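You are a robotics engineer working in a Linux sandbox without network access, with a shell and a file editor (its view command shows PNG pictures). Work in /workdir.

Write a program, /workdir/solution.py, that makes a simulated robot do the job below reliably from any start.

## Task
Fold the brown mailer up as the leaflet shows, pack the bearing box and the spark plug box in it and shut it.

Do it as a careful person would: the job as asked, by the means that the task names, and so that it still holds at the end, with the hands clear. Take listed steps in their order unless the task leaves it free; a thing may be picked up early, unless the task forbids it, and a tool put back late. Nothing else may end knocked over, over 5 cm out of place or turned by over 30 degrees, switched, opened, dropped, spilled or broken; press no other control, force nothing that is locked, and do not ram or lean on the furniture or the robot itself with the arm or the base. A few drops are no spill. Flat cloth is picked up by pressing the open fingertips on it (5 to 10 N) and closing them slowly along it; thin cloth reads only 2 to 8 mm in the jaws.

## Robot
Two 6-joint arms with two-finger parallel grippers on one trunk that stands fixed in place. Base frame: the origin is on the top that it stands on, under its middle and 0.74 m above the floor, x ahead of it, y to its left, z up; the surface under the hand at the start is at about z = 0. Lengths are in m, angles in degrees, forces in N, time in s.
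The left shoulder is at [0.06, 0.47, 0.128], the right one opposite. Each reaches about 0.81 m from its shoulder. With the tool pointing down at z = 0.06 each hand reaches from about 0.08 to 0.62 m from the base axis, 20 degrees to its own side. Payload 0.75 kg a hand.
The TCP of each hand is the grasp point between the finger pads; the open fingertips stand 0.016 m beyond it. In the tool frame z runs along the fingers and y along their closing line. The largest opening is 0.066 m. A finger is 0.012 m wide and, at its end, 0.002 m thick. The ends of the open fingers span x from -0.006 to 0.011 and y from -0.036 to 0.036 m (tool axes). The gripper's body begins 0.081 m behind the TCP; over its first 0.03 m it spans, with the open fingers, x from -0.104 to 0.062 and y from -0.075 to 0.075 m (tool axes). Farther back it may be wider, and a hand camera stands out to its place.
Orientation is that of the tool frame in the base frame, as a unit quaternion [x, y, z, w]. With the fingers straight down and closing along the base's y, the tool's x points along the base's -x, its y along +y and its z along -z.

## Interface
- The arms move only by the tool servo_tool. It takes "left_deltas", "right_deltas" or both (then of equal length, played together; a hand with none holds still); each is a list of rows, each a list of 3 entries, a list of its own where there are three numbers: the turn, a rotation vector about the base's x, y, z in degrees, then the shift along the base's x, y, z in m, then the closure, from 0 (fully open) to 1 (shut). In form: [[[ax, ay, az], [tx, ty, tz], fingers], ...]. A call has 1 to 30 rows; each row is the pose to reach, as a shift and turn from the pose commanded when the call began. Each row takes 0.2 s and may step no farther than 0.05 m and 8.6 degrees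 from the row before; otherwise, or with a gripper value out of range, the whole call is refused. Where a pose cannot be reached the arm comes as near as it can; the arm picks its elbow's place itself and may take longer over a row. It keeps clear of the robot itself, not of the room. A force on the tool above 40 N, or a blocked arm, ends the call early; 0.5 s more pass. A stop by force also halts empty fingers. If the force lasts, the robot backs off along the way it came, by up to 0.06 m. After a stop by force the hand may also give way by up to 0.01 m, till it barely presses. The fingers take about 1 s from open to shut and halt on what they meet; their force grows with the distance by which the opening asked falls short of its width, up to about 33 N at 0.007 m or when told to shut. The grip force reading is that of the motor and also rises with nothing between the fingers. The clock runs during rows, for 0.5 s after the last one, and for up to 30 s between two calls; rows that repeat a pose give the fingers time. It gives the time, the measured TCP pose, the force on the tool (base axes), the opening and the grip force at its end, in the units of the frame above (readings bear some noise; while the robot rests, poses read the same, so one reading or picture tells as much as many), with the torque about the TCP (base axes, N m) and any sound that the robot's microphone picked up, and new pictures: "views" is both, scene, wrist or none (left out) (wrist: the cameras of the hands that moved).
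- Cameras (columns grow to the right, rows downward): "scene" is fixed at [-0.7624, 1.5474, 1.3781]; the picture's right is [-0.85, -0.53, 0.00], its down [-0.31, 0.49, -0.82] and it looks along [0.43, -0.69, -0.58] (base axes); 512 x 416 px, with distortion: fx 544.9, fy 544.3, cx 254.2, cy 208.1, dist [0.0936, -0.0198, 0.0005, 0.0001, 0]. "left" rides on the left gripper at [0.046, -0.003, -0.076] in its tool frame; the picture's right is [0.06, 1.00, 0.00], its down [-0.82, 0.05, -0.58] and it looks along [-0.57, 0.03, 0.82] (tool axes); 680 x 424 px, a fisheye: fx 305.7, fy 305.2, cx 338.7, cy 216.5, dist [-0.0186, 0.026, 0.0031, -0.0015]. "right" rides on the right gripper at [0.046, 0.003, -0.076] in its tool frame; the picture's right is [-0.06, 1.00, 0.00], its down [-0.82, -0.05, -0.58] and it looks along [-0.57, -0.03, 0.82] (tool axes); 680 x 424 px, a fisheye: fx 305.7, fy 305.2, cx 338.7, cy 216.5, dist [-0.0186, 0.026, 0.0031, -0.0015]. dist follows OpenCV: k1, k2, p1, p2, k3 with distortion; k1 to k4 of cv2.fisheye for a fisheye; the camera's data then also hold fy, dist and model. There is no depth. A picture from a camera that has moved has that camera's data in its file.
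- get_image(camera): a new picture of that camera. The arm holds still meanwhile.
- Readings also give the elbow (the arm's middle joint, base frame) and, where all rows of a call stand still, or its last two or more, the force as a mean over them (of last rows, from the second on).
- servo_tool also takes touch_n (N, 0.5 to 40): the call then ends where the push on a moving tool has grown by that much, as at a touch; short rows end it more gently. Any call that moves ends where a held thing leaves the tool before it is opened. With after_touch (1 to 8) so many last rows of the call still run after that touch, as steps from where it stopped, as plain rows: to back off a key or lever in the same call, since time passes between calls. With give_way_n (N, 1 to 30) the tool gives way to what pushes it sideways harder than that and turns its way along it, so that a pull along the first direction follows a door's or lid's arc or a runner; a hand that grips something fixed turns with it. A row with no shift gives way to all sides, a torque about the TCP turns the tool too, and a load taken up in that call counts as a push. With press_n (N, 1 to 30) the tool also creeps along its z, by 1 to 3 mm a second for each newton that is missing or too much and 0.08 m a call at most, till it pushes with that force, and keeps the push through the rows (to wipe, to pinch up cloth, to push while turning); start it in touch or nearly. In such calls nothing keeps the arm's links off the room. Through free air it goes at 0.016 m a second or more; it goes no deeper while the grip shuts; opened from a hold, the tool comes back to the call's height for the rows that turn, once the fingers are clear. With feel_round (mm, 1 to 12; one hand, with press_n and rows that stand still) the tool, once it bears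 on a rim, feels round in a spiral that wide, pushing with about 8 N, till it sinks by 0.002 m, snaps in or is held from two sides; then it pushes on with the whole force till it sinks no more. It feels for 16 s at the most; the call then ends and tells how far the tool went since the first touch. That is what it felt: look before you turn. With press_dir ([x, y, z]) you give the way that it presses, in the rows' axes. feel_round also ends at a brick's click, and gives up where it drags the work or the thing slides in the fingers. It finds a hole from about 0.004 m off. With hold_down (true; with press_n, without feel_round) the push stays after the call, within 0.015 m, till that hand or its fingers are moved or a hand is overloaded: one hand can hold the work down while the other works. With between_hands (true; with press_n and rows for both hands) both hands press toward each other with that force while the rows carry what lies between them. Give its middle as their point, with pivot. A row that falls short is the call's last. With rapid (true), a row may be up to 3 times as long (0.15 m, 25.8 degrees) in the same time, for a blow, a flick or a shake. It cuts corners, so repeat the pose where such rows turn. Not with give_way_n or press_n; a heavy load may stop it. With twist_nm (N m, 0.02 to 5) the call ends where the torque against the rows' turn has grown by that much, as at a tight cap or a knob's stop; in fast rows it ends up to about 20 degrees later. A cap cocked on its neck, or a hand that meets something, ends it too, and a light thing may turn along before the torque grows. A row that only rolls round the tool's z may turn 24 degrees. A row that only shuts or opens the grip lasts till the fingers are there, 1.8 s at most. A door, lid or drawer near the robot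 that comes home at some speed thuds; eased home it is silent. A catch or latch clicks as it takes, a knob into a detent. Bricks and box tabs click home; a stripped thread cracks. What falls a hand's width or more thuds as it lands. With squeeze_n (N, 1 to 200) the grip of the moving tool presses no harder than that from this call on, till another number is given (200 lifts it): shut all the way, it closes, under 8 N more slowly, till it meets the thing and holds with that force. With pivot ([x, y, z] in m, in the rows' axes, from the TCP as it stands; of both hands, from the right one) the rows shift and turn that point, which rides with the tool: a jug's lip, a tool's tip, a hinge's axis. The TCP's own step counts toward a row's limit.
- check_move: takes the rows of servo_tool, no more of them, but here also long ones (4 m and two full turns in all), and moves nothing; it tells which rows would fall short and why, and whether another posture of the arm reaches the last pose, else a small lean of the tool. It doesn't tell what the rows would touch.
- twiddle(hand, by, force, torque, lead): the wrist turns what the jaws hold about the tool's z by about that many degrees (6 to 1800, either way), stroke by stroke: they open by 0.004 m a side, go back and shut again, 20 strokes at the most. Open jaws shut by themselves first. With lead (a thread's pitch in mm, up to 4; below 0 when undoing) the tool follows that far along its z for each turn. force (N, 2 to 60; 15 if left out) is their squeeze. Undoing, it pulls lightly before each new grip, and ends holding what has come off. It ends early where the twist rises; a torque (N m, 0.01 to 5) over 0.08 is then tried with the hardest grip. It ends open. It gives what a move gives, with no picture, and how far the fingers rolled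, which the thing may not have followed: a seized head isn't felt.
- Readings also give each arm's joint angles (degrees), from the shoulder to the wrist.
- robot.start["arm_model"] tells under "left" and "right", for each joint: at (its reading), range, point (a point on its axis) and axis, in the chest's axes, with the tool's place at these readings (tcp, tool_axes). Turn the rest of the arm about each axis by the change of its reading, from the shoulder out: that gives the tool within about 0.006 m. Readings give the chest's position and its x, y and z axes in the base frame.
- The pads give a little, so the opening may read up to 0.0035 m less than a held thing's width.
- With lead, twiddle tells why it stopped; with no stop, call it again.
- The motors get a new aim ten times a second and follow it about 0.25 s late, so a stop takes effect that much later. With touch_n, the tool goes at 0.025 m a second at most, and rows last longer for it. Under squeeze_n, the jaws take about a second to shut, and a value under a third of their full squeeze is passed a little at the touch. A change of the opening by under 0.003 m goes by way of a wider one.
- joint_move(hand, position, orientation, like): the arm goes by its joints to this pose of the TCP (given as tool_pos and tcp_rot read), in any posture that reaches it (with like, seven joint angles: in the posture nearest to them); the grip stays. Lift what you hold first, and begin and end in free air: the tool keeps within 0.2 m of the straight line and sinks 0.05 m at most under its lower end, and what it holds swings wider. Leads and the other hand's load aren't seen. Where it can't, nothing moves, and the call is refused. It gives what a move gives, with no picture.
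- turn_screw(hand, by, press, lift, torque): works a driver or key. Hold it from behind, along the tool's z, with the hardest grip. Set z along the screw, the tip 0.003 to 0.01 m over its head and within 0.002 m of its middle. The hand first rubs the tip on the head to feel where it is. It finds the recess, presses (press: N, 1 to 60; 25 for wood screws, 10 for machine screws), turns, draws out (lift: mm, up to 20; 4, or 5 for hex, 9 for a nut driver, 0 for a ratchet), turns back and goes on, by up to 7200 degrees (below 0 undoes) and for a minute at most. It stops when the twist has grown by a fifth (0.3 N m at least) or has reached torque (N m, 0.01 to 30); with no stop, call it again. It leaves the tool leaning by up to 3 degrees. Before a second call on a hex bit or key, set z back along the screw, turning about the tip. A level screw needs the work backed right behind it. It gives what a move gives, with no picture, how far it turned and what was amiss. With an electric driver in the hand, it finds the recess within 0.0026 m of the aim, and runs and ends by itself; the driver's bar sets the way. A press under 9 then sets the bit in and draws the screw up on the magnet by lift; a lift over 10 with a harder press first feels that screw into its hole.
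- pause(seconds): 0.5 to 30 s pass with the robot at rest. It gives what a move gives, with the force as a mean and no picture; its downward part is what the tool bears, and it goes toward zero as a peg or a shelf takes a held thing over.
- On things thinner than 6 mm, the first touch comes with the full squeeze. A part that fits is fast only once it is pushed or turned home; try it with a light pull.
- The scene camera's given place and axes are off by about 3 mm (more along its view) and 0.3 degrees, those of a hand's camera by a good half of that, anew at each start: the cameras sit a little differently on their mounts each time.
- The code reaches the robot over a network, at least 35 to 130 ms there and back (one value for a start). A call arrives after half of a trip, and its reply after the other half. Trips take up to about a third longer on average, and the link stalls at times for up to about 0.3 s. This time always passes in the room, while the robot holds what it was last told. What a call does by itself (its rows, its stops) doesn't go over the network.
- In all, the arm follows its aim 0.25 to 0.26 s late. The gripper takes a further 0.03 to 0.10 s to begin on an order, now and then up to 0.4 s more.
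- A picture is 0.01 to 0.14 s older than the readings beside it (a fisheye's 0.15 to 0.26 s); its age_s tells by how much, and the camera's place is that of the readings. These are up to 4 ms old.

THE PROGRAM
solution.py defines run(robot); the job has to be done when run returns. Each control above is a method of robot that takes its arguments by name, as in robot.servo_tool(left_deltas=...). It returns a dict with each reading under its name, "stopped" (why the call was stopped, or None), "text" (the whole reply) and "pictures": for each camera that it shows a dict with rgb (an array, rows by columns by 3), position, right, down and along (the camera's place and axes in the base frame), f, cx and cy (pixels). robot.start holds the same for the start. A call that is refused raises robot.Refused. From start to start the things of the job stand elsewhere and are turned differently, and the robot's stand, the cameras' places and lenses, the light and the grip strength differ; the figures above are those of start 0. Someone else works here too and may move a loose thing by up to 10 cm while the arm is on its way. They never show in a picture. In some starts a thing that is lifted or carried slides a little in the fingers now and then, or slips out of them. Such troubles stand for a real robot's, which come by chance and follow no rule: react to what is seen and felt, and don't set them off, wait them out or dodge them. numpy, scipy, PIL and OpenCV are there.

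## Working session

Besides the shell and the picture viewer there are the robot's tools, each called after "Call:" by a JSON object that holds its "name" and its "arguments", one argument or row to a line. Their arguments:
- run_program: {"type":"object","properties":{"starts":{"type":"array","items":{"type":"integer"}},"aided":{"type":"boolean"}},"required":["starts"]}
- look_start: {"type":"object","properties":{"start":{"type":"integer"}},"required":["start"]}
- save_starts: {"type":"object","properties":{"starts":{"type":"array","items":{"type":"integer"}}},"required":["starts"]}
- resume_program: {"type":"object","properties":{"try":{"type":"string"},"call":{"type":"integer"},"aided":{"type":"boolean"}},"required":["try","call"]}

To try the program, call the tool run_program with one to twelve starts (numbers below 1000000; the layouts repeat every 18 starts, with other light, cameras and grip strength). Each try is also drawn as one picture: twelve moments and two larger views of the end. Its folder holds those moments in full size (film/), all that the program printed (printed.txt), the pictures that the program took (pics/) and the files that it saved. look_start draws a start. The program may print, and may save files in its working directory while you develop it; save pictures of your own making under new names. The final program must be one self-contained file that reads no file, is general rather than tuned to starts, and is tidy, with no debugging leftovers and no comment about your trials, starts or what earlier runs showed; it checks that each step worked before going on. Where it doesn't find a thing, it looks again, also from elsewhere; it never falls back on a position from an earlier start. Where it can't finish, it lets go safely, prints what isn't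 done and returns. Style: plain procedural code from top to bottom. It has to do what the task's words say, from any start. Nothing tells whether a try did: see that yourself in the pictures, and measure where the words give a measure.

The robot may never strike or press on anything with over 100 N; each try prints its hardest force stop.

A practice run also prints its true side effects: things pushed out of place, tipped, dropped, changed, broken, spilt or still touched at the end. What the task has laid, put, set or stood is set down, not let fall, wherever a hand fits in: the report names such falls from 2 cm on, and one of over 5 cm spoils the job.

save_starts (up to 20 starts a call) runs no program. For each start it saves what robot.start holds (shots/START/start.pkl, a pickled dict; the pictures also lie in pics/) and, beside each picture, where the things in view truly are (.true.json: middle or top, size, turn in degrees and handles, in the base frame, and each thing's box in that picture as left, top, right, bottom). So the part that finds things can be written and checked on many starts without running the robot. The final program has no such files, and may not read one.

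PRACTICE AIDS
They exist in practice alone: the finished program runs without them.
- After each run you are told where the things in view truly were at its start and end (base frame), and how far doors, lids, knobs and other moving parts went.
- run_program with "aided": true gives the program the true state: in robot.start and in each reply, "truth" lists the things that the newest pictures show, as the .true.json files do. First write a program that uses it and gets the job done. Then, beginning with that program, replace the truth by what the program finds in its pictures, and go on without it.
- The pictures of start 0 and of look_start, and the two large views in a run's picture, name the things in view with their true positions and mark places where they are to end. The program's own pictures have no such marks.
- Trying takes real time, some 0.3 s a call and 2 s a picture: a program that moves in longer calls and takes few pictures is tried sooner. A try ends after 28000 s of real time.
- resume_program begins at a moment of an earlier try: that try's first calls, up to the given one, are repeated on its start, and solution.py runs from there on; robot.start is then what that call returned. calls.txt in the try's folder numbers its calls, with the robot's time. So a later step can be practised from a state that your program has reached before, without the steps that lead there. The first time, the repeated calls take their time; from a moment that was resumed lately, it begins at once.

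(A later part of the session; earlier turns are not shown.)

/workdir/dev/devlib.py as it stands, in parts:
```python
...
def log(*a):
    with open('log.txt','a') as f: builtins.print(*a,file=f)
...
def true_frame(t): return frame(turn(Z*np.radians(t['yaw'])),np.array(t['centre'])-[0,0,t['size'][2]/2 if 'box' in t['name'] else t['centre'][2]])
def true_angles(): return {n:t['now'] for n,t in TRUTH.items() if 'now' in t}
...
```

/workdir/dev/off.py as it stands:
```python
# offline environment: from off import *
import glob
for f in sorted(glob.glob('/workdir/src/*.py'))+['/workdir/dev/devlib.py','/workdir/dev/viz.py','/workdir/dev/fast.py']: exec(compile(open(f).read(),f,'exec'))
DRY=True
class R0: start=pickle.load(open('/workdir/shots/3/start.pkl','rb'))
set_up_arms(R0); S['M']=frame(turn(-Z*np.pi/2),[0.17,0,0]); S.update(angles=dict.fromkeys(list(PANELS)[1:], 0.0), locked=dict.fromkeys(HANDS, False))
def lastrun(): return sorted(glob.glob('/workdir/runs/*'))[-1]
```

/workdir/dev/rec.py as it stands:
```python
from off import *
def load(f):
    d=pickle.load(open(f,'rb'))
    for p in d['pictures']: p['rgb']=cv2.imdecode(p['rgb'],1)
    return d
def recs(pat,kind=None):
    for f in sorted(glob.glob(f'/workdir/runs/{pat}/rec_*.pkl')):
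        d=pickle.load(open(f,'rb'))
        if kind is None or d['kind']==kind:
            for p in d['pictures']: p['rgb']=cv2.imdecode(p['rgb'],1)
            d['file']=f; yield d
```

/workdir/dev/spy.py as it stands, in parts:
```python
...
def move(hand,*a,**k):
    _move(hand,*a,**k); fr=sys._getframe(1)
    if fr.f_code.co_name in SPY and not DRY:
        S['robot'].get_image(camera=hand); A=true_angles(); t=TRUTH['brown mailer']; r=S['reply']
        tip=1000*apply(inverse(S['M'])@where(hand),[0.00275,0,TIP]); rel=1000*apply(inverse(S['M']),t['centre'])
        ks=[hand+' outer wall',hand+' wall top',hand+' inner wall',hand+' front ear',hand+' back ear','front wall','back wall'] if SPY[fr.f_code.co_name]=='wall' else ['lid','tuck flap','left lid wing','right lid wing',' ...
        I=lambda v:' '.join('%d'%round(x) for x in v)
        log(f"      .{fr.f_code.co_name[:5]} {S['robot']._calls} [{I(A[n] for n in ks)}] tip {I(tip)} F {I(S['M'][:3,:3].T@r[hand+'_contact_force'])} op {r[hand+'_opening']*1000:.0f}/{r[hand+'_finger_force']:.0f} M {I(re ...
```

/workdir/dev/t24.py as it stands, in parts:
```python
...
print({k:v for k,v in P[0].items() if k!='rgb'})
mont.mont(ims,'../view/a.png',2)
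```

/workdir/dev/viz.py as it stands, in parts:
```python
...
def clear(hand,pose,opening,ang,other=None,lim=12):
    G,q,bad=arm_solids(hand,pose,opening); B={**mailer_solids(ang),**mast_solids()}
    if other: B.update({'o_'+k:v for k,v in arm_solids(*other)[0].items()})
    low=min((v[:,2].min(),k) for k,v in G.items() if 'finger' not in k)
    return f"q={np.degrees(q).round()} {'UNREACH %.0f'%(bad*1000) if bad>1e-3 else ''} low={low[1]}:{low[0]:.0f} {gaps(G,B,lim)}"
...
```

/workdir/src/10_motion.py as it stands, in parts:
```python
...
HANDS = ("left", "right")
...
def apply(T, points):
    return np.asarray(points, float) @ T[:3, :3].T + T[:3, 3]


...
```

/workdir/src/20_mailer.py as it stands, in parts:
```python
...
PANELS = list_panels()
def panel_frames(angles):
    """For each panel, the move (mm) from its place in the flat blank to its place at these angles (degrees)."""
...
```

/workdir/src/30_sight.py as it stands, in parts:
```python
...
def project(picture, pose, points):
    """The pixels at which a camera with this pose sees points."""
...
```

```bash
cd /workdir/dev; cat > t27.py <<'E'
from rec import *
import matplotlib; matplotlib.use('Agg'); import matplotlib.pyplot as plt
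def tstate(d):
    TRUTH.clear(); TRUTH.update(d['truth']); return true_frame(TRUTH['brown mailer']),{**d['S']['angles'],**true_angles()}
def mask(p,M,A):
    m=np.zeros(p['rgb'].shape[:2],np.uint8); F=panel_frames(A)
    for n,(_,_,_,O) in PANELS.items():
        O=np.array(O,float); P=np.concatenate([np.linspace(a,b,6) for a,b in zip(O,np.roll(O,-1,0))])
        cv2.fillPoly(m,[project(p,p['pose'],apply(M,apply(F[n],np.c_[P,np.full(len(P),1.5)])/1000)).astype(np.int32)],1)
    return m
fig,ax=plt.subplots(3,4,figsize=(14,10)); ax=ax.ravel(); k=0
for s in (0,1,2,5,8,9):
    D=[d for d in recs(f'066_start{s}','follow')][::2]
    for h in HANDS:
        I=[];O=[]
        for d in D:
            M,A=tstate(d)
            for p in d['pictures']:
                if p['camera']!=h: continue
                m=mask(p,M,A); f=np.log(cv2.GaussianBlur(p['rgb'].astype(np.float32),(0,0),0.8)+4); c=np.dstack([f[...,0]-f[...,1],f[...,1]-f[...,2],f.mean(2)])
                I.append(c[cv2.erode(m,np.ones((13,13)))>0][::60]); O.append(c[(cv2.dilate(m,np.ones((13,13)))==0)&(cv2.dilate(m,np.ones((70,70)))>0)][::60])
        I=np.concatenate(I);O=np.concatenate(O); a=ax[k];k+=1
        a.scatter(O[:,0],O[:,1],s=1,c='g',alpha=.3); a.scatter(I[:,0],I[:,1],s=1,c=I[:,2],cmap='hot',vmin=3.3,vmax=5.8); a.set_xlim(-.5,.4); a.set_ylim(-.3,.7); a.set_title(f'{s}{h}'); a.grid()
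plt.tight_layout(); plt.savefig('../view/a.png',dpi=85)
E
python3 t27.py
```

```text
Traceback (most recent call last):
  File "/workdir/dev/t27.py", line 2, in <module>
    import matplotlib; matplotlib.use('Agg'); import matplotlib.pyplot as plt
    ^^^^^^^^^^^^^^^^^
ModuleNotFoundError: No module named 'matplotlib'
```

View /workdir/view/a.png

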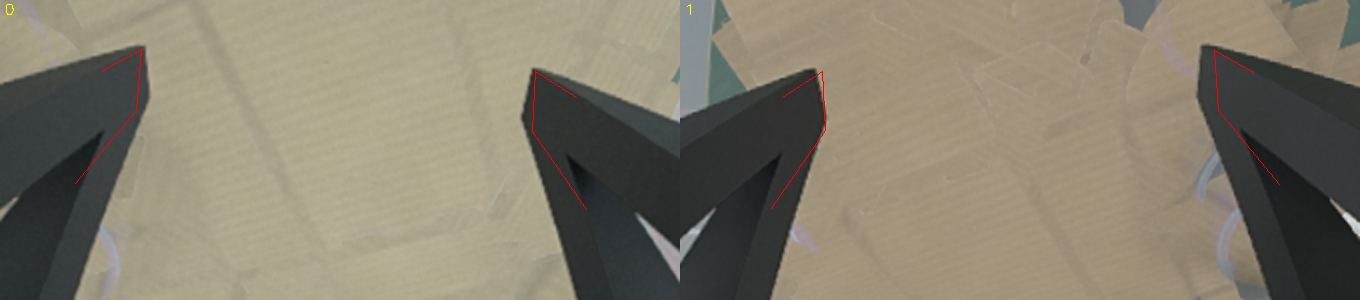

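```bash
cd /workdir && ls && wc -l src/*.py dev/*.py && cat src/10_motion.py src/20_mailer.py
```

```text
__pycache__
dev
old
pics
runs
shots
solution.py
src
start0
view
   301 src/10_motion.py
    50 src/20_mailer.py
    67 src/30_sight.py
    72 src/35_look.py
   151 src/40_hands.py
   564 src/50_job.py
    29 dev/aided.py
     8 dev/c.py
    44 dev/cam.py
    28 dev/close_exp.py
    43 dev/devlib.py
    48 dev/dry.py
    28 dev/exp.py
    54 dev/fast.py
    43 dev/flat.py
    11 dev/k.py
    16 dev/kin.py
    16 dev/main.py
    15 dev/mont.py
     7 dev/off.py
    11 dev/rec.py
    65 dev/shut_exp.py
    49 dev/side_exp.py
    11 dev/spy.py
    22 dev/t1.py
     8 dev/t10.py
    25 dev/t11.py
    19 dev/t12.py
    12 dev/t13.py
    19 dev/t14.py
    13 dev/t15.py
    11 dev/t16.py
    15 dev/t17.py
    13 dev/t18.py
     8 dev/t19.py
    29 dev/t2.py
    12 dev/t20.py
    23 dev/t21.py
    19 dev/t22.py
    15 dev/t23.py
    10 dev/t24.py
    23 dev/t25.py
    15 dev/t26.py
    24 dev/t27.py
    16 dev/t3.py
    13 dev/t4.py
    15 dev/t5.py
     5 dev/t6.py
    16 dev/t7.py
    21 dev/t8.py
     8 dev/t9.py
    78 dev/viz.py
  2238 total
import re

import numpy as np
import cv2
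from scipy.ndimage import map_coordinates
from scipy.spatial.transform import Rotation

HANDS = ("left", "right")
JOINTS = [0, 1, 3, 4, 5, 6]                    # the third listed joint is rigid
FRICTION = np.radians([0.1, 0.7, 0.52, 0.2, 0.26, 0.2])      # half width of each joint's dead band
SOFTNESS = np.radians([0.37, 0.33, 0.23, 0.65, 0.65, 0.65])    # how far each joint gives for 1 N m
SAG = 0.35                                     # the share of its weight that an arm leaves to its joints' springs
OPEN_WIDTH = 0.066
TIP = 0.016                                    # fingertips beyond the TCP
X, Y, Z = np.eye(3)

S = {}                                         # what is known of the robot and the mailer


class Failed(Exception):
    """A step of the job could not be done."""


# ---------------------------------------------------------------- geometry

def unit(v):
    v = np.asarray(v, float)
    return v / np.linalg.norm(v)


def turn(vector):
    return cv2.Rodrigues(np.asarray(vector, float))[0]


def turn_vector(R):
    return Rotation.from_matrix(R).as_rotvec()


def frame(R=np.eye(3), p=(0, 0, 0)):
    T = np.eye(4)
    T[:3, :3], T[:3, 3] = R, p
    return T


def inverse(T):
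    return frame(T[:3, :3].T, -T[:3, :3].T @ T[:3, 3])


def apply(T, points):
    return np.asarray(points, float) @ T[:3, :3].T + T[:3, 3]


def hinge(axis, point, angle):
    R = turn(np.asarray(axis) * angle)
    return frame(R, point - R @ point)


def nudge(six):
    return frame(turn(six[:3]), six[3:])


def blend(A, B, t):
    """The pose part of the way from A to B, with the fingertips on a straight line."""
    R = turn(turn_vector(B[:3, :3] @ A[:3, :3].T) * t) @ A[:3, :3]
    tip = (1 - t) * apply(A, Z * TIP) + t * apply(B, Z * TIP)
    return frame(R, tip - R @ Z * TIP)


# ---------------------------------------------------------------- the arms

def forward(arm, q):
    """The tool's pose at joint angles q, and the joints' points and axes."""
    T, points, axes = np.eye(4), [], []
    for axis, point, angle in zip(arm["axes"], arm["points"], q - arm["at"]):
        points.append(apply(T, point))
        axes.append(T[:3, :3] @ axis)
        T = T @ hinge(axis, point, angle)
    return T @ arm["tool"], np.array(points), np.array(axes)


def jacobian(T, points, axes):
    return np.vstack([np.cross(axes, T[:3, 3] - points).T, axes.T])


def weight_torques(T, points, axes):
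    torques = np.zeros(6)
    for mass, place, count in ((0.8, 0.33 * points[1] + 0.67 * points[2], 2),
                               (0.75, 0.45 * points[2] + 0.55 * points[4], 3), (0.8, apply(T, -0.11 * Z), 6)):
        torques[:count] += (np.cross(axes, place - points) @ Z)[:count] * -9.81 * mass
    return torques


def solve_joints(arm, goal, q, calm=0.0):
    """Joint angles near q for the pose goal, and by how much (m) they miss it.
    With calm, the tool leans a little off rather than spin the forearm where the wrist is straight."""
    weight, begin = np.array([1, 1, 1, 0.1, 0.1, 0.1]), q
    stay = np.diag([0, 0, 0, calm, 0, 0]) ** 2
    tip = frame(p=Z * TIP)
    for _ in range(40):
        T, points, axes = forward(arm, q)
        T = T @ tip
        error = np.r_[(goal @ tip)[:3, 3] - T[:3, 3], turn_vector(goal[:3, :3] @ T[:3, :3].T)] * weight
        J = jacobian(T, points, axes) * weight[:, None]
        step = np.linalg.solve(J.T @ J + stay + 1e-6 * np.eye(6), J.T @ error + stay @ (begin - q))
        if np.abs(step).max() < 2e-5:
            break
        q = np.clip(q + step * min(1, 0.3 / np.abs(step).max()), *arm["limits"])
    return q, max(np.linalg.norm(error[:3]), np.linalg.norm(error[3:]) / 4)


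def read_pose(reply, hand):
    return frame(Rotation.from_quat(reply[hand + "_tcp_rot"]).as_matrix(), reply[hand + "_tool_pos"])


def camera_pose(picture):
    axes = np.column_stack([picture["right"], picture["down"], picture["along"]])
    return frame(Rotation.from_matrix(axes).as_matrix(), picture["position"])


def note_reading(reply):
    """Keep each arm's joint angles, and in free air the aim that they lag behind, which the force tells."""
    S["clicks"] = S.get("clicks", 0) + str(reply.get("heard")).count("click")
    S["reply"] = reply
    for hand in HANDS:
        arm = S[hand]
        q = np.radians(reply[hand + "_joint angles"])[JOINTS]
        arm["q"] = q = (q + solve_joints(arm, read_pose(reply, hand), q)[0]) / 2
        T, points, axes = forward(arm, q)
        torques = np.cross(axes, points[4] - points) @ reply[hand + "_contact_force"]
        torques[3:] = axes[3:] @ reply[hand + "_wrist_torque"]
        if not arm["touching"] and (np.abs(SOFTNESS * torques)[1:3] < 1.6 * FRICTION[1:3]).all():
            arm["readings"] += 1
            seen = q - SOFTNESS * (torques + SAG * weight_torques(T, points, axes))
            arm["aim"] = arm["aim"] + (seen - arm["aim"]) / min(arm["readings"], 7)
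        arm["opening"] = reply[hand + "_opening"]


def set_up_arms(robot):
    S["robot"] = robot
    chest = np.array(robot.start["chest position"])
    for hand in HANDS:
        model = robot.start["arm_model"][hand]
        tool = Rotation.from_matrix(np.array(model["tool_axes"]).T).as_matrix()
        limits = np.radians(model["range"])[JOINTS]
        limits[1, 0] = np.radians(-30)          # farther back the elbow may meet a wall
        picture = robot.start["pictures"][hand]
        S[hand] = dict(mount=inverse(read_pose(robot.start, hand)) @ camera_pose(picture),
                       at=np.radians(model["at"])[JOINTS], points=np.array(model["point"])[JOINTS] + chest,
                       axes=np.array([unit(model["axis"][j]) for j in JOINTS]),
                       tool=frame(tool, model["tcp"] + chest), limits=(limits[:, 0] + 0.02, limits[:, 1] - 0.02),
                       offset=np.zeros(6), asked=OPEN_WIDTH, touching=False, readings=0,
                       aim=np.radians(model["at"])[JOINTS])
    note_reading(robot.start)
    for hand in HANDS:
        start_afresh(hand)


def where(hand):
    """The tool's true pose: the read joint angles with their calibrated offsets."""
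    arm = S[hand]
    return forward(arm, arm["q"] + arm["offset"])[0]


def start_afresh(hand):
    S[hand].update(goal=where(hand), force=np.zeros(3), wanted=S[hand]["q"], sprung=np.zeros(6))


def closure_for(opening):
    return float(np.clip(1 - opening / OPEN_WIDTH, 0, 1))


def plan_rows(hand, path):
    """Joint aims that bring the fingertips along a path of (pose, force that they exert).
    The aims lead by the joints' dead bands and by as much as the joints give under the force."""
    arm = S[hand]
    q, sprung, lead, aims = arm["wanted"], arm["sprung"], np.zeros(6), []
    for pose, force, _ in path:
        before = q + sprung
        true_q, short = solve_joints(arm, pose, q + arm["offset"], calm=0.015)
        if short > 0.004:
            raise Failed(f"the {hand} hand cannot reach {pose[:3, 3].round(3)}")
        T, points, axes = forward(arm, true_q)
        sag = SOFTNESS * SAG * weight_torques(T, points, axes)
        q, sprung = true_q - arm["offset"], SOFTNESS * (np.cross(axes, apply(pose, Z * TIP) - points) @ force)
        pace = np.clip((q + sprung - before) / 0.0012, -1, 1)
        lead += np.abs(pace) * (np.sign(pace) * FRICTION - lead)
        aims.append(q + sprung - sag + lead)
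    return aims + [aims[-1], aims[-1] - lead], dict(goal=pose, force=force, wanted=q, sprung=sprung)


def take_up_again(moved):
    """A stop makes both arms slack. Start from where they are, and let a hand that held the work press again."""
    holds = {hand: (S[hand]["goal"], S[hand]["force"]) for hand in HANDS if hand not in moved and S[hand]["force"].any()}
    for hand in HANDS:
        S[hand].update(aim=S[hand]["q"], readings=0)
        start_afresh(hand)
    for hand, hold in holds.items():
        move(hand, hold)


def play(paths, carrying=False, rest=0, **options):
    """Play the path of each hand in paths, one row for each of its points.
    Card that slides out from between the fingers stops a call; unless a thing is carried, the path goes on."""
    plans = {hand: plan_rows(hand, path) for hand, path in paths.items()}
    count = max(len(aims) for aims, _ in plans.values()) + rest
    for part in np.array_split(np.arange(count), int(np.ceil(count / 30))):
        rows = {}
        for hand, (aims, _) in plans.items():
            arm, path = S[hand], paths[hand]
            begin = forward(arm, arm["aim"])[0]
            rows[hand + "_deltas"] = []
            for k in part:
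                opening = path[min(k, len(path) - 1)][2]
                if abs(opening - arm["asked"]) > 0.0032 or k >= len(path) - 1:
                    arm["asked"] = opening
                T = forward(arm, aims[min(k, len(aims) - 1)])[0]
                rows[hand + "_deltas"].append([np.degrees(turn_vector(T[:3, :3] @ begin[:3, :3].T)).tolist(),
                                               (T[:3, 3] - begin[:3, 3]).tolist(), closure_for(arm["asked"])])
            arm["aim"] = aims[min(part[-1], len(aims) - 1)]
            arm["touching"] = carrying or path[min(part[-1], len(path) - 1)][1].any()
        reply = S["robot"].servo_tool(**rows, **{"views": "none", **options})
        note_reading(reply)
        trouble = reply["stopped"] or next((f"{key}: {reply[key]}" for key in reply if "out of reach" in key), None)
        if trouble:
            take_up_again(paths)
            if "left the tool" not in trouble or carrying:
                raise Failed(trouble)
            done = part[0] + int(re.search(r"row (\d+)", trouble).group(1))
            remains = {hand: fill(hand, path[min(done, len(path) - 1):], 0.025) for hand, path in paths.items()}
            return play(remains, rest=rest, **options)
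    for hand, (_, end) in plans.items():
        S[hand].update(end)


def fill(hand, stops, step, opening=None):
    """A path through stops, spaced by about step (m) or a matching turn.
    A stop is a pose, with the force that the fingertips exert there and the opening if these are given."""
    last, path = (S[hand]["goal"], S[hand]["force"], S[hand]["asked"] if opening is None else opening), []
    for stop in stops:
        stop = stop if isinstance(stop, tuple) else (stop, np.zeros(3))
        stop = (*stop, last[2])[:3]
        shift = np.linalg.norm(apply(stop[0], Z * TIP) - apply(last[0], Z * TIP))
        angle = np.degrees(np.linalg.norm(turn_vector(stop[0][:3, :3] @ last[0][:3, :3].T)))
        count = int(max(shift / step, angle / min(6.0, 2 + 300 * step), np.linalg.norm(stop[1] - last[1]) / 3) + 0.999) or 1
        path += [(blend(last[0], stop[0], t), last[1] * (1 - t) + stop[1] * t, last[2] * (1 - t) + stop[2] * t)
                 for t in np.arange(1, count + 1) / count]
        last = stop
    return path


def move(hand, *stops, step=0.025, opening=None, **options):
    play({hand: fill(hand, stops, step, opening)}, **options)


def posture(hand, pose):
    """The true joint angles for a pose with the elbow and the wrist bent the usual way."""
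    arm = S[hand]
    bearing = (pose[:3, 3] - arm["points"][0])[:2]
    home = (arm["tool"][:3, 3] - arm["points"][0])[:2]
    swing = (np.arctan2(*bearing[::-1]) - np.arctan2(*home[::-1])) * arm["axes"][0][2] + arm["at"][0]
    found = [solve_joints(arm, pose, np.array([swing, 0.3, 1.9, 0, 0.8, roll])) for roll in (0, -2.1, 2.1)]
    return min(found, key=lambda option: option[1] + 0.002 * (option[0][4] < 0) + 1e-4 * abs(option[0][3]))


def route(hand, pose, opening=None):
    """A path to a pose through free air, on which every joint turns evenly."""
    arm = S[hand]
    begin, (end, short) = arm["wanted"] + arm["offset"], posture(hand, pose)
    if short > 0.002:
        raise Failed(f"the {hand} hand cannot reach {pose[:3, 3].round(3)}")
    ways = np.linspace(begin, end, int(np.abs(end - begin).max() / 0.07) + 2)
    return fill(hand, [forward(arm, q)[0] for q in ways[1:]], 0.04, opening)


def travel(hand, pose, opening=None, **options):
    play({hand: route(hand, pose, opening)}, **options)


def wait(seconds):
    note_reading(S["robot"].pause(seconds=seconds))


def miss(hand):
    """Where the fingertips are, from where they should be."""
    return apply(where(hand), Z * TIP) - apply(S[hand]["goal"], Z * TIP)


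def settle(hand, **options):
    for _ in range(2):
        if np.linalg.norm(miss(hand)) < 0.0015:
            break
        S[hand]["wanted"] = S[hand]["q"]
        move(hand, S[hand]["goal"], **options)


def tool_pose(point, along, camera_side, grasp=(0, 0, TIP)):
    """The tool pointing along, its camera toward camera_side, and its point grasp at point."""
    z = unit(along)
    x = unit(camera_side - z * np.dot(camera_side, z))
    R = np.column_stack([x, np.cross(z, x), z])
    return frame(R, point - R @ grasp)


# ---------------------------------------------------------------- the mailer's shape
# Mailer frame (mm): origin under the middle of the base, u (x) to its right, v (y) toward the lid.

CARD = 3.0
MIDDLE = np.array([0, 0.04, 0])                # of the flat blank, in m
SIDE = {"left": -1, "right": 1}


def mirrored(half):
    return half + [(-u, v) for u, v in half[::-1] if u]


def list_panels():
    """name: (parent, a point on the crease, the way out from the crease, outline when flat)."""
    panels = {
        "base": (None, (0, 0), (1, 0), mirrored([(93.3, -56.5), (93.3, 56.5)])),
        "front wall": ("base", (0, -56.5), (0, -1),
                       mirrored([(0, -109.5), (7, -112.5), (10, -119.5), (90, -119.5), (90, -56.5)])),
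        "back wall": ("base", (0, 56.5), (0, 1), mirrored([(90, 56.5), (90, 119.6)])),
        "lid": ("back wall", (0, 119.6), (0, 1), mirrored([(82.1, 119.6), (82.1, 229.2)])),
        "tuck flap": ("lid", (0, 229.2), (0, 1),
                      mirrored([(77.5, 229.2), (77.5, 266), (75, 276), (68, 283), (58, 285.8)]))}
    ear = [(90, 59.5), (142.5, 60), (142.5, 101), (115.5, 116), (90, 117.5)]
    wing = [(82.1, 121), (86, 121), (95, 124), (108, 133), (122, 149), (136.5, 171), (136.5, 203), (82.1, 222)]
    inner = [(163.2, 54), (224.5, 51), (224.5, 41), (227, 39), (227, 21), (224.5, 19)]
    for side, s in SIDE.items():
        for name, parent, crease, outline in (
                ("front ear", "front wall", 90, [(u, -v) for u, v in ear]),
                ("back ear", "back wall", 90, ear),
                ("lid wing", "lid", 82.1, wing),
                ("outer wall", "base", 93.3, [(93.3, -58), (156.3, -58), (156.3, 58), (93.3, 58)]),
                ("wall top", side + " outer wall", 156.3, [(156.3, -55), (163.2, -54), (163.2, 54), (156.3, 55)]),
                ("inner wall", side + " wall top", 163.2, [(u, -v) for u, v in inner] + inner[::-1])):
            panels[side + " " + name] = (parent, (s * crease, 0), (s, 0), [(s * u, v) for u, v in outline][::s])
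    return panels


PANELS = list_panels()


def panel_frames(angles):
    """For each panel, the move (mm) from its place in the flat blank to its place at these angles (degrees)."""
    frames = {}
    for name, (parent, point, out, _) in PANELS.items():
        axis = np.array([out[1], -out[0], 0.0])
        bend = hinge(axis, np.array([*point, CARD / 2]), np.radians(angles.get(name, 0)))
        frames[name] = frames[parent] @ bend if parent else np.eye(4)
    return frames
```

```bash
cd /workdir && cat src/30_sight.py src/35_look.py src/40_hands.py
```

```text
# ---------------------------------------------------------------- pictures

FINGER_OUTLINE = np.array([(-8.8, 42.1, 1), (-3, 35, 16), (8.5, 33, 16), (11.2, 34.5, 1)]) / 1000     # of an open fingertip


def project(picture, pose, points):
    """The pixels at which a camera with this pose sees points."""
    x, y, z = np.moveaxis((points - pose[:3, 3]) @ pose[:3, :3], -1, 0)
    k, side = picture["dist"], np.hypot(x, y) + 1e-12
    if picture["model"] == "fisheye":
        angle = np.arctan2(side, z)
        scale = angle * np.polyval([*k[::-1], 1], angle ** 2) / side
    else:
        scale = np.polyval([k[1], k[0], 1], (side / z) ** 2) / z
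    return np.stack([picture["f"] * x * scale + picture["cx"], picture["fy"] * y * scale + picture["cy"]], axis=-1)


def sample(image, pixels):
    return map_coordinates(image, [pixels[..., 1], pixels[..., 0]], order=1, mode="nearest")


def normals_of(pixels, ahead):
    along = ahead - pixels
    return along[:, ::-1] * (1, -1) / (np.linalg.norm(along, axis=1, keepdims=True) + 1e-9)


def peaks(strength, steps):
    """For each row of strength, the step at which it peaks and the peak's height."""
    height = strength.max(axis=1)
    near = np.abs(np.arange(len(steps)) - strength.argmax(axis=1)[:, None]) < 5
    weight = near * np.maximum(strength - 0.5 * height[:, None], 0) + 1e-12
    return weight @ steps / weight.sum(axis=1), height


def fit(misses, begin, prior, tolerance, rounds=4):
    """The values near begin that make misses(values) small, with little regard for those beyond the tolerance.
    prior tells how far each value is likely to lie from zero."""
    values = np.array(begin, float)
    for _ in range(rounds):
        miss_now = misses(values)
        J = np.array([misses(values + step) - miss_now for step in 1e-4 * np.diag(prior)]).T / 1e-4
        weighted = J.T / (1 + (miss_now / tolerance) ** 2)
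        values -= prior * np.linalg.solve(weighted @ J + np.eye(len(values)), weighted @ miss_now + values / prior)
    return values


def fit_mount(hand, pictures):
    """Correct the place of a hand's camera by where it sees the fingertips, which are dark in every picture."""
    brightest = cv2.GaussianBlur(np.max([picture["rgb"].mean(axis=2) for picture in pictures], axis=0), (0, 0), 0.7)
    outlines = (FINGER_OUTLINE, (FINGER_OUTLINE * (1, -1, 1))[::-1])
    points, ahead = (np.concatenate([np.linspace(a + (b - a) * begin, b + (b - a) * (begin - 0.4), 10)
                                     for outline in outlines for a, b in zip(outline, outline[1:])]) for begin in (0.2, 0.21))
    shift = np.zeros(3)

    def seen(shift, points):
        return project(pictures[0], frame(p=shift) @ S[hand]["mount"], points)

    for reach in (16, 8, 3):
        pixels, steps = seen(shift, points), np.arange(-reach, reach + 0.1, 0.5)
        normals = normals_of(pixels, seen(shift, ahead))
        inside, outside = (sample(brightest, pixels[:, None] + normals[:, None] * (steps + side)[:, None]) for side in (1, -1))
        found = pixels + normals * peaks(outside - inside, steps)[0][:, None]
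        shift = fit(lambda shift: ((seen(shift, points) - found) * normals).sum(axis=1), shift, np.full(3, 0.003), reach / 4)
    S[hand]["mount"] = frame(p=shift) @ S[hand]["mount"]
    return shift, ((seen(0 * shift, points) - found) * normals).sum(axis=1)


# ---------------------------------------------------------------- looking

BOXES = {"bearing box": np.array([0.052, 0.052, 0.018]), "spark plug box": np.array([0.088, 0.024, 0.021])}
EYE = (0.15, 0.23, 0.27)                       # for the left hand; the right one mirrors it
CALIBRATION_EYES = [(EYE, 0), ((0.29, 0.21, 0.22), 25), ((0.2, 0.22, 0.17), -35), ((0.12, 0.2, 0.21), 40)]
BOX_VIEWS = [((0.13, 0.28, 0.3), (0.25, 0.3, 0)), ((0.22, 0.26, 0.3), (0.05, 0.28, 0)), (EYE, (0.25, 0.02, 0)),
             ((0.2, 0.38, 0.28), (0.3, 0.42, 0)), ((0.16, 0.2, 0.3), (0.02, 0.14, 0))]


def own_side(hand, point):
    return np.multiply(point, (1, -SIDE[hand], 1))


def viewing(hand, eye, target, roll=0):
    """The tool's pose when its camera looks from eye at target."""
    along = unit(target - eye)
    down = unit(Z - along * along[2])
    R = np.column_stack([np.cross(down, along), down, along]) @ turn(Z * np.radians(roll) * SIDE[hand])
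    return frame(R, eye) @ inverse(S[hand]["mount"])


def take_pictures(poses):
    play({hand: route(hand, pose, OPEN_WIDTH) for hand, pose in poses.items()}, rest=1)
    return [photograph(hand) for hand in poses]


def photograph(camera):
    picture = dict(S["robot"].get_image(camera=camera)["pictures"][camera], camera=camera)
    if camera in HANDS:
        return dict(picture, q=S[camera]["q"], pose=where(camera) @ S[camera]["mount"])
    return dict(picture, pose=camera_pose(picture))


def look(expected=(), hands=HANDS, spot=(0, 10, 30)):
    """Measure where the mailer lies and how its flaps stand. Those in expected have just been moved."""
    S["angles"].update(expected)
    target = apply(S["M"], np.divide(spot, 1000))
    follow_mailer(take_pictures({hand: viewing(hand, own_side(hand, EYE), target) for hand in hands}), list(expected))


def look_at_all():
    look(dict(S["angles"]))


def calibrate():
    pictures = []
    for eye, roll in CALIBRATION_EYES:
        target = apply(S["M"], MIDDLE) if pictures else np.array([0.16, 0, 0])
        pictures += take_pictures({hand: viewing(hand, own_side(hand, eye), target, roll) for hand in HANDS})
        if len(pictures) == 2:
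            pictures.append(photograph("scene"))
            find_blank(pictures)
    fit_offsets(pictures)
    for hand in HANDS:
        S[hand]["goal"] = forward(S[hand], S[hand]["wanted"] + S[hand]["offset"])[0]


def find_boxes(names=BOXES):
    missing = list(names)
    for eye, target in BOX_VIEWS:
        pictures = take_pictures({hand: viewing(hand, own_side(hand, eye), own_side(hand, target)) for hand in HANDS})
        missing = [name for name in missing if not any(find_box(name, picture) for picture in pictures)]
        if not missing:
            return
    raise Failed("find the " + " and the ".join(missing))


def look_at_box(name, hand):
    if not find_box(name, photograph(hand)):
        find_boxes([name])


# ---------------------------------------------------------------- poses about the mailer (mm, degrees, its frame)

def other(hand):
    return HANDS[hand == "left"]


def pointing(hand, out, back, camera):
    """A tool pointing down whose body leans to the hand's own side and to the back.
    Its camera stands at a bearing from that side toward the back."""
    s, bearing = SIDE[hand], np.radians(camera)
    along = [-s * np.tan(np.radians(out)), -np.tan(np.radians(back)), -1]
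    return tool_pose(np.zeros(3), along, np.array([s * np.cos(bearing), np.sin(bearing), 0]))[:3, :3]


def facing(out, lean, camera, pitch=0):
    """A tool pointing down whose fingers close along out. It leans toward out and pitches away from its camera."""
    across = np.cross(Z, out)
    R = tool_pose(np.zeros(3), -out * np.tan(np.radians(lean)) - Z, across * np.sign(across @ camera))[:3, :3]
    return R @ turn(Y * np.radians(pitch))


def tip_at(point, R, toward=-Z, opening=0.0, base=None):
    """The pose whose fingertips reach just to this point in the direction toward."""
    half = np.array([5.75, opening * 500 + 2, 0])
    middle = np.asarray(point, float) - toward * (np.abs(toward @ R) @ half)
    return (S["M"] if base is None else base) @ frame(R, (middle - R @ [2.75, 0, 1000 * TIP]) / 1000)


def finger_at(point, R, side, opening):
    """The pose that has the end of the finger on this side at the point."""
    end = [2.75, np.sign(side @ R[:, 1]) * (opening * 500 + 1), 1000 * TIP]
    return S["M"] @ frame(R, (np.asarray(point, float) - R @ end) / 1000)


def backed(pose, by):
    return pose @ frame(p=-Z * by / 1000)


def above(hand, pose, height):
    """This far (mm) back from a pose, and not so near the arm's own foot that the elbow must lean back."""
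    pose = backed(pose, height)
    away = (pose[:3, 3] - S[hand]["points"][0]) * (1, 1, 0)
    return frame(p=unit(away) * max(0, 0.19 - np.linalg.norm(away)) * height / 100) @ pose


def raised(pose, by):
    return frame(p=Z * by / 1000) @ pose


def pushing(pose, force):
    """A stop at which the fingertips exert this force (N)."""
    return pose, S["M"][:3, :3] @ force


def flap_frame(flap, changes):
    """Where a flap lies when these angles differ from those last seen."""
    return panel_frames({**S["angles"], **changes})[flap]


def side_angles(hand, outer, top, inner):
    return {hand + " outer wall": outer, hand + " wall top": top, hand + " inner wall": inner}


def push_stop(flap, spot, changes, R, force, off=0):
    """The stop at which the shut fingertips push on a spot of a flap's outer face, or stand off it."""
    T = flap_frame(flap, changes)
    return pushing(tip_at(apply(T, [*spot, -off]), R, T[:3, 2]), T[:3, 2] * force)


def finger_stop(flap, spot, changes, R, side, opening, force, off=0):
    """The stop at which one of the open fingers pushes on a spot of a flap's outer face, or stands off it."""
    T = flap_frame(flap, changes)
    return (*pushing(finger_at(apply(T, [*spot, -off]), R, side, opening), T[:3, 2] * force), opening)


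def hook_stop(flap, edge, out, changes, R, force, depth=18):
    """The stop at which a finger reaches so deep under a flap's edge: on its pad, or with its end on the face."""
    T = flap_frame(flap, changes)
    way = R[:, 2] if R[:, 2] @ T[:3, 2] < 0 else T[:3, :3] @ -out
    return pushing(finger_at(apply(T, [*edge, 0]) + way * depth, R, out, 0.03), T[:3, 2] * force)


def wall_stop(hand, v, z, pitch, force=0, lean=0, opening=0.0095, u=94.8):
    """The stop at which the fingers straddle a side wall, the outer one at u, and press downward."""
    s = SIDE[hand]
    return pushing(finger_at((s * u, v, z), facing(s * X, lean, Y, pitch), s * X, opening), -Z * force)


def flap_grasp(hand, flap, spot, changes, slant):
    """The pose that has a flap of the lid between the fingers, which point toward the lid's crease and inward."""
    s, slant, T = SIDE[hand], np.radians(slant), flap_frame(flap, changes)
    R = T[:3, :3] @ tool_pose(np.zeros(3), [-s * np.sin(slant), -np.cos(slant), 0], s * X)[:3, :3]
    return S["M"] @ frame(R, (apply(T, [*spot, CARD / 2]) - R @ [2.75, 0, 1000 * TIP]) / 1000)


# ---------------------------------------------------------------- holding the mailer and letting go

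def hold_down(hand, point, R, force=18, opening=0.0):
    pose = tip_at(point, R, opening=opening)
    travel(hand, backed(pose, 100), opening)
    move(hand, backed(pose, 10), step=0.015)
    settle(hand)
    move(hand, pose, pushing(pose, -Z * force), step=0.003)


def hold_flat_side(hand):
    hold_down(hand, (150 * SIDE[hand], 0, CARD), pointing(hand, 44, 0, 0), opening=0.064)


def let_go(hand, by=100):
    pose = S[hand]["goal"]
    play({hand: fill(hand, [pose, raised(pose, 8)], 0.004)})
    move(hand, backed(raised(pose, 8), by), step=0.02)


def hold_wall(hand):
    """Pinch this hand's finished side wall and press it on the bench."""
    pose = wall_stop(hand, -25, 44, 16)[0]
    travel(hand, raised(pose, 76), 0.04)
    move(hand, pose, step=0.012)
    settle(hand)
    move(hand, pose, opening=0.0, rest=4)
    move(hand, pushing(pose, -Z * 10), step=0.003)


def release_wall(hand):
    pose = S[hand]["goal"]
    move(hand, pose)
    move(hand, pose, opening=0.035, rest=4)
    move(hand, raised(pose, 75), step=0.015)


def step_away(hand, way, by):
    move(hand, frame(p=S["M"][:3, :3] @ unit(way) * by / 1000) @ S[hand]["goal"], step=0.008)


def withdraw():
    """Slacken both hands, part their fingers and draw them back out of the work."""
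    for hand in HANDS:
        start_afresh(hand)
    for hand in HANDS:
        for way in (backed, raised):
            pose = S[hand]["goal"]
            try:
                move(hand, pose, opening=max(S[hand]["opening"], 0.025), rest=3)
                move(hand, way(pose, 110 if pose[2, 3] < 0.16 else 50 * (pose[2, 3] < 0.22)), step=0.012)
                break
            except Failed as trouble:
                print("drawing back:", trouble)
```

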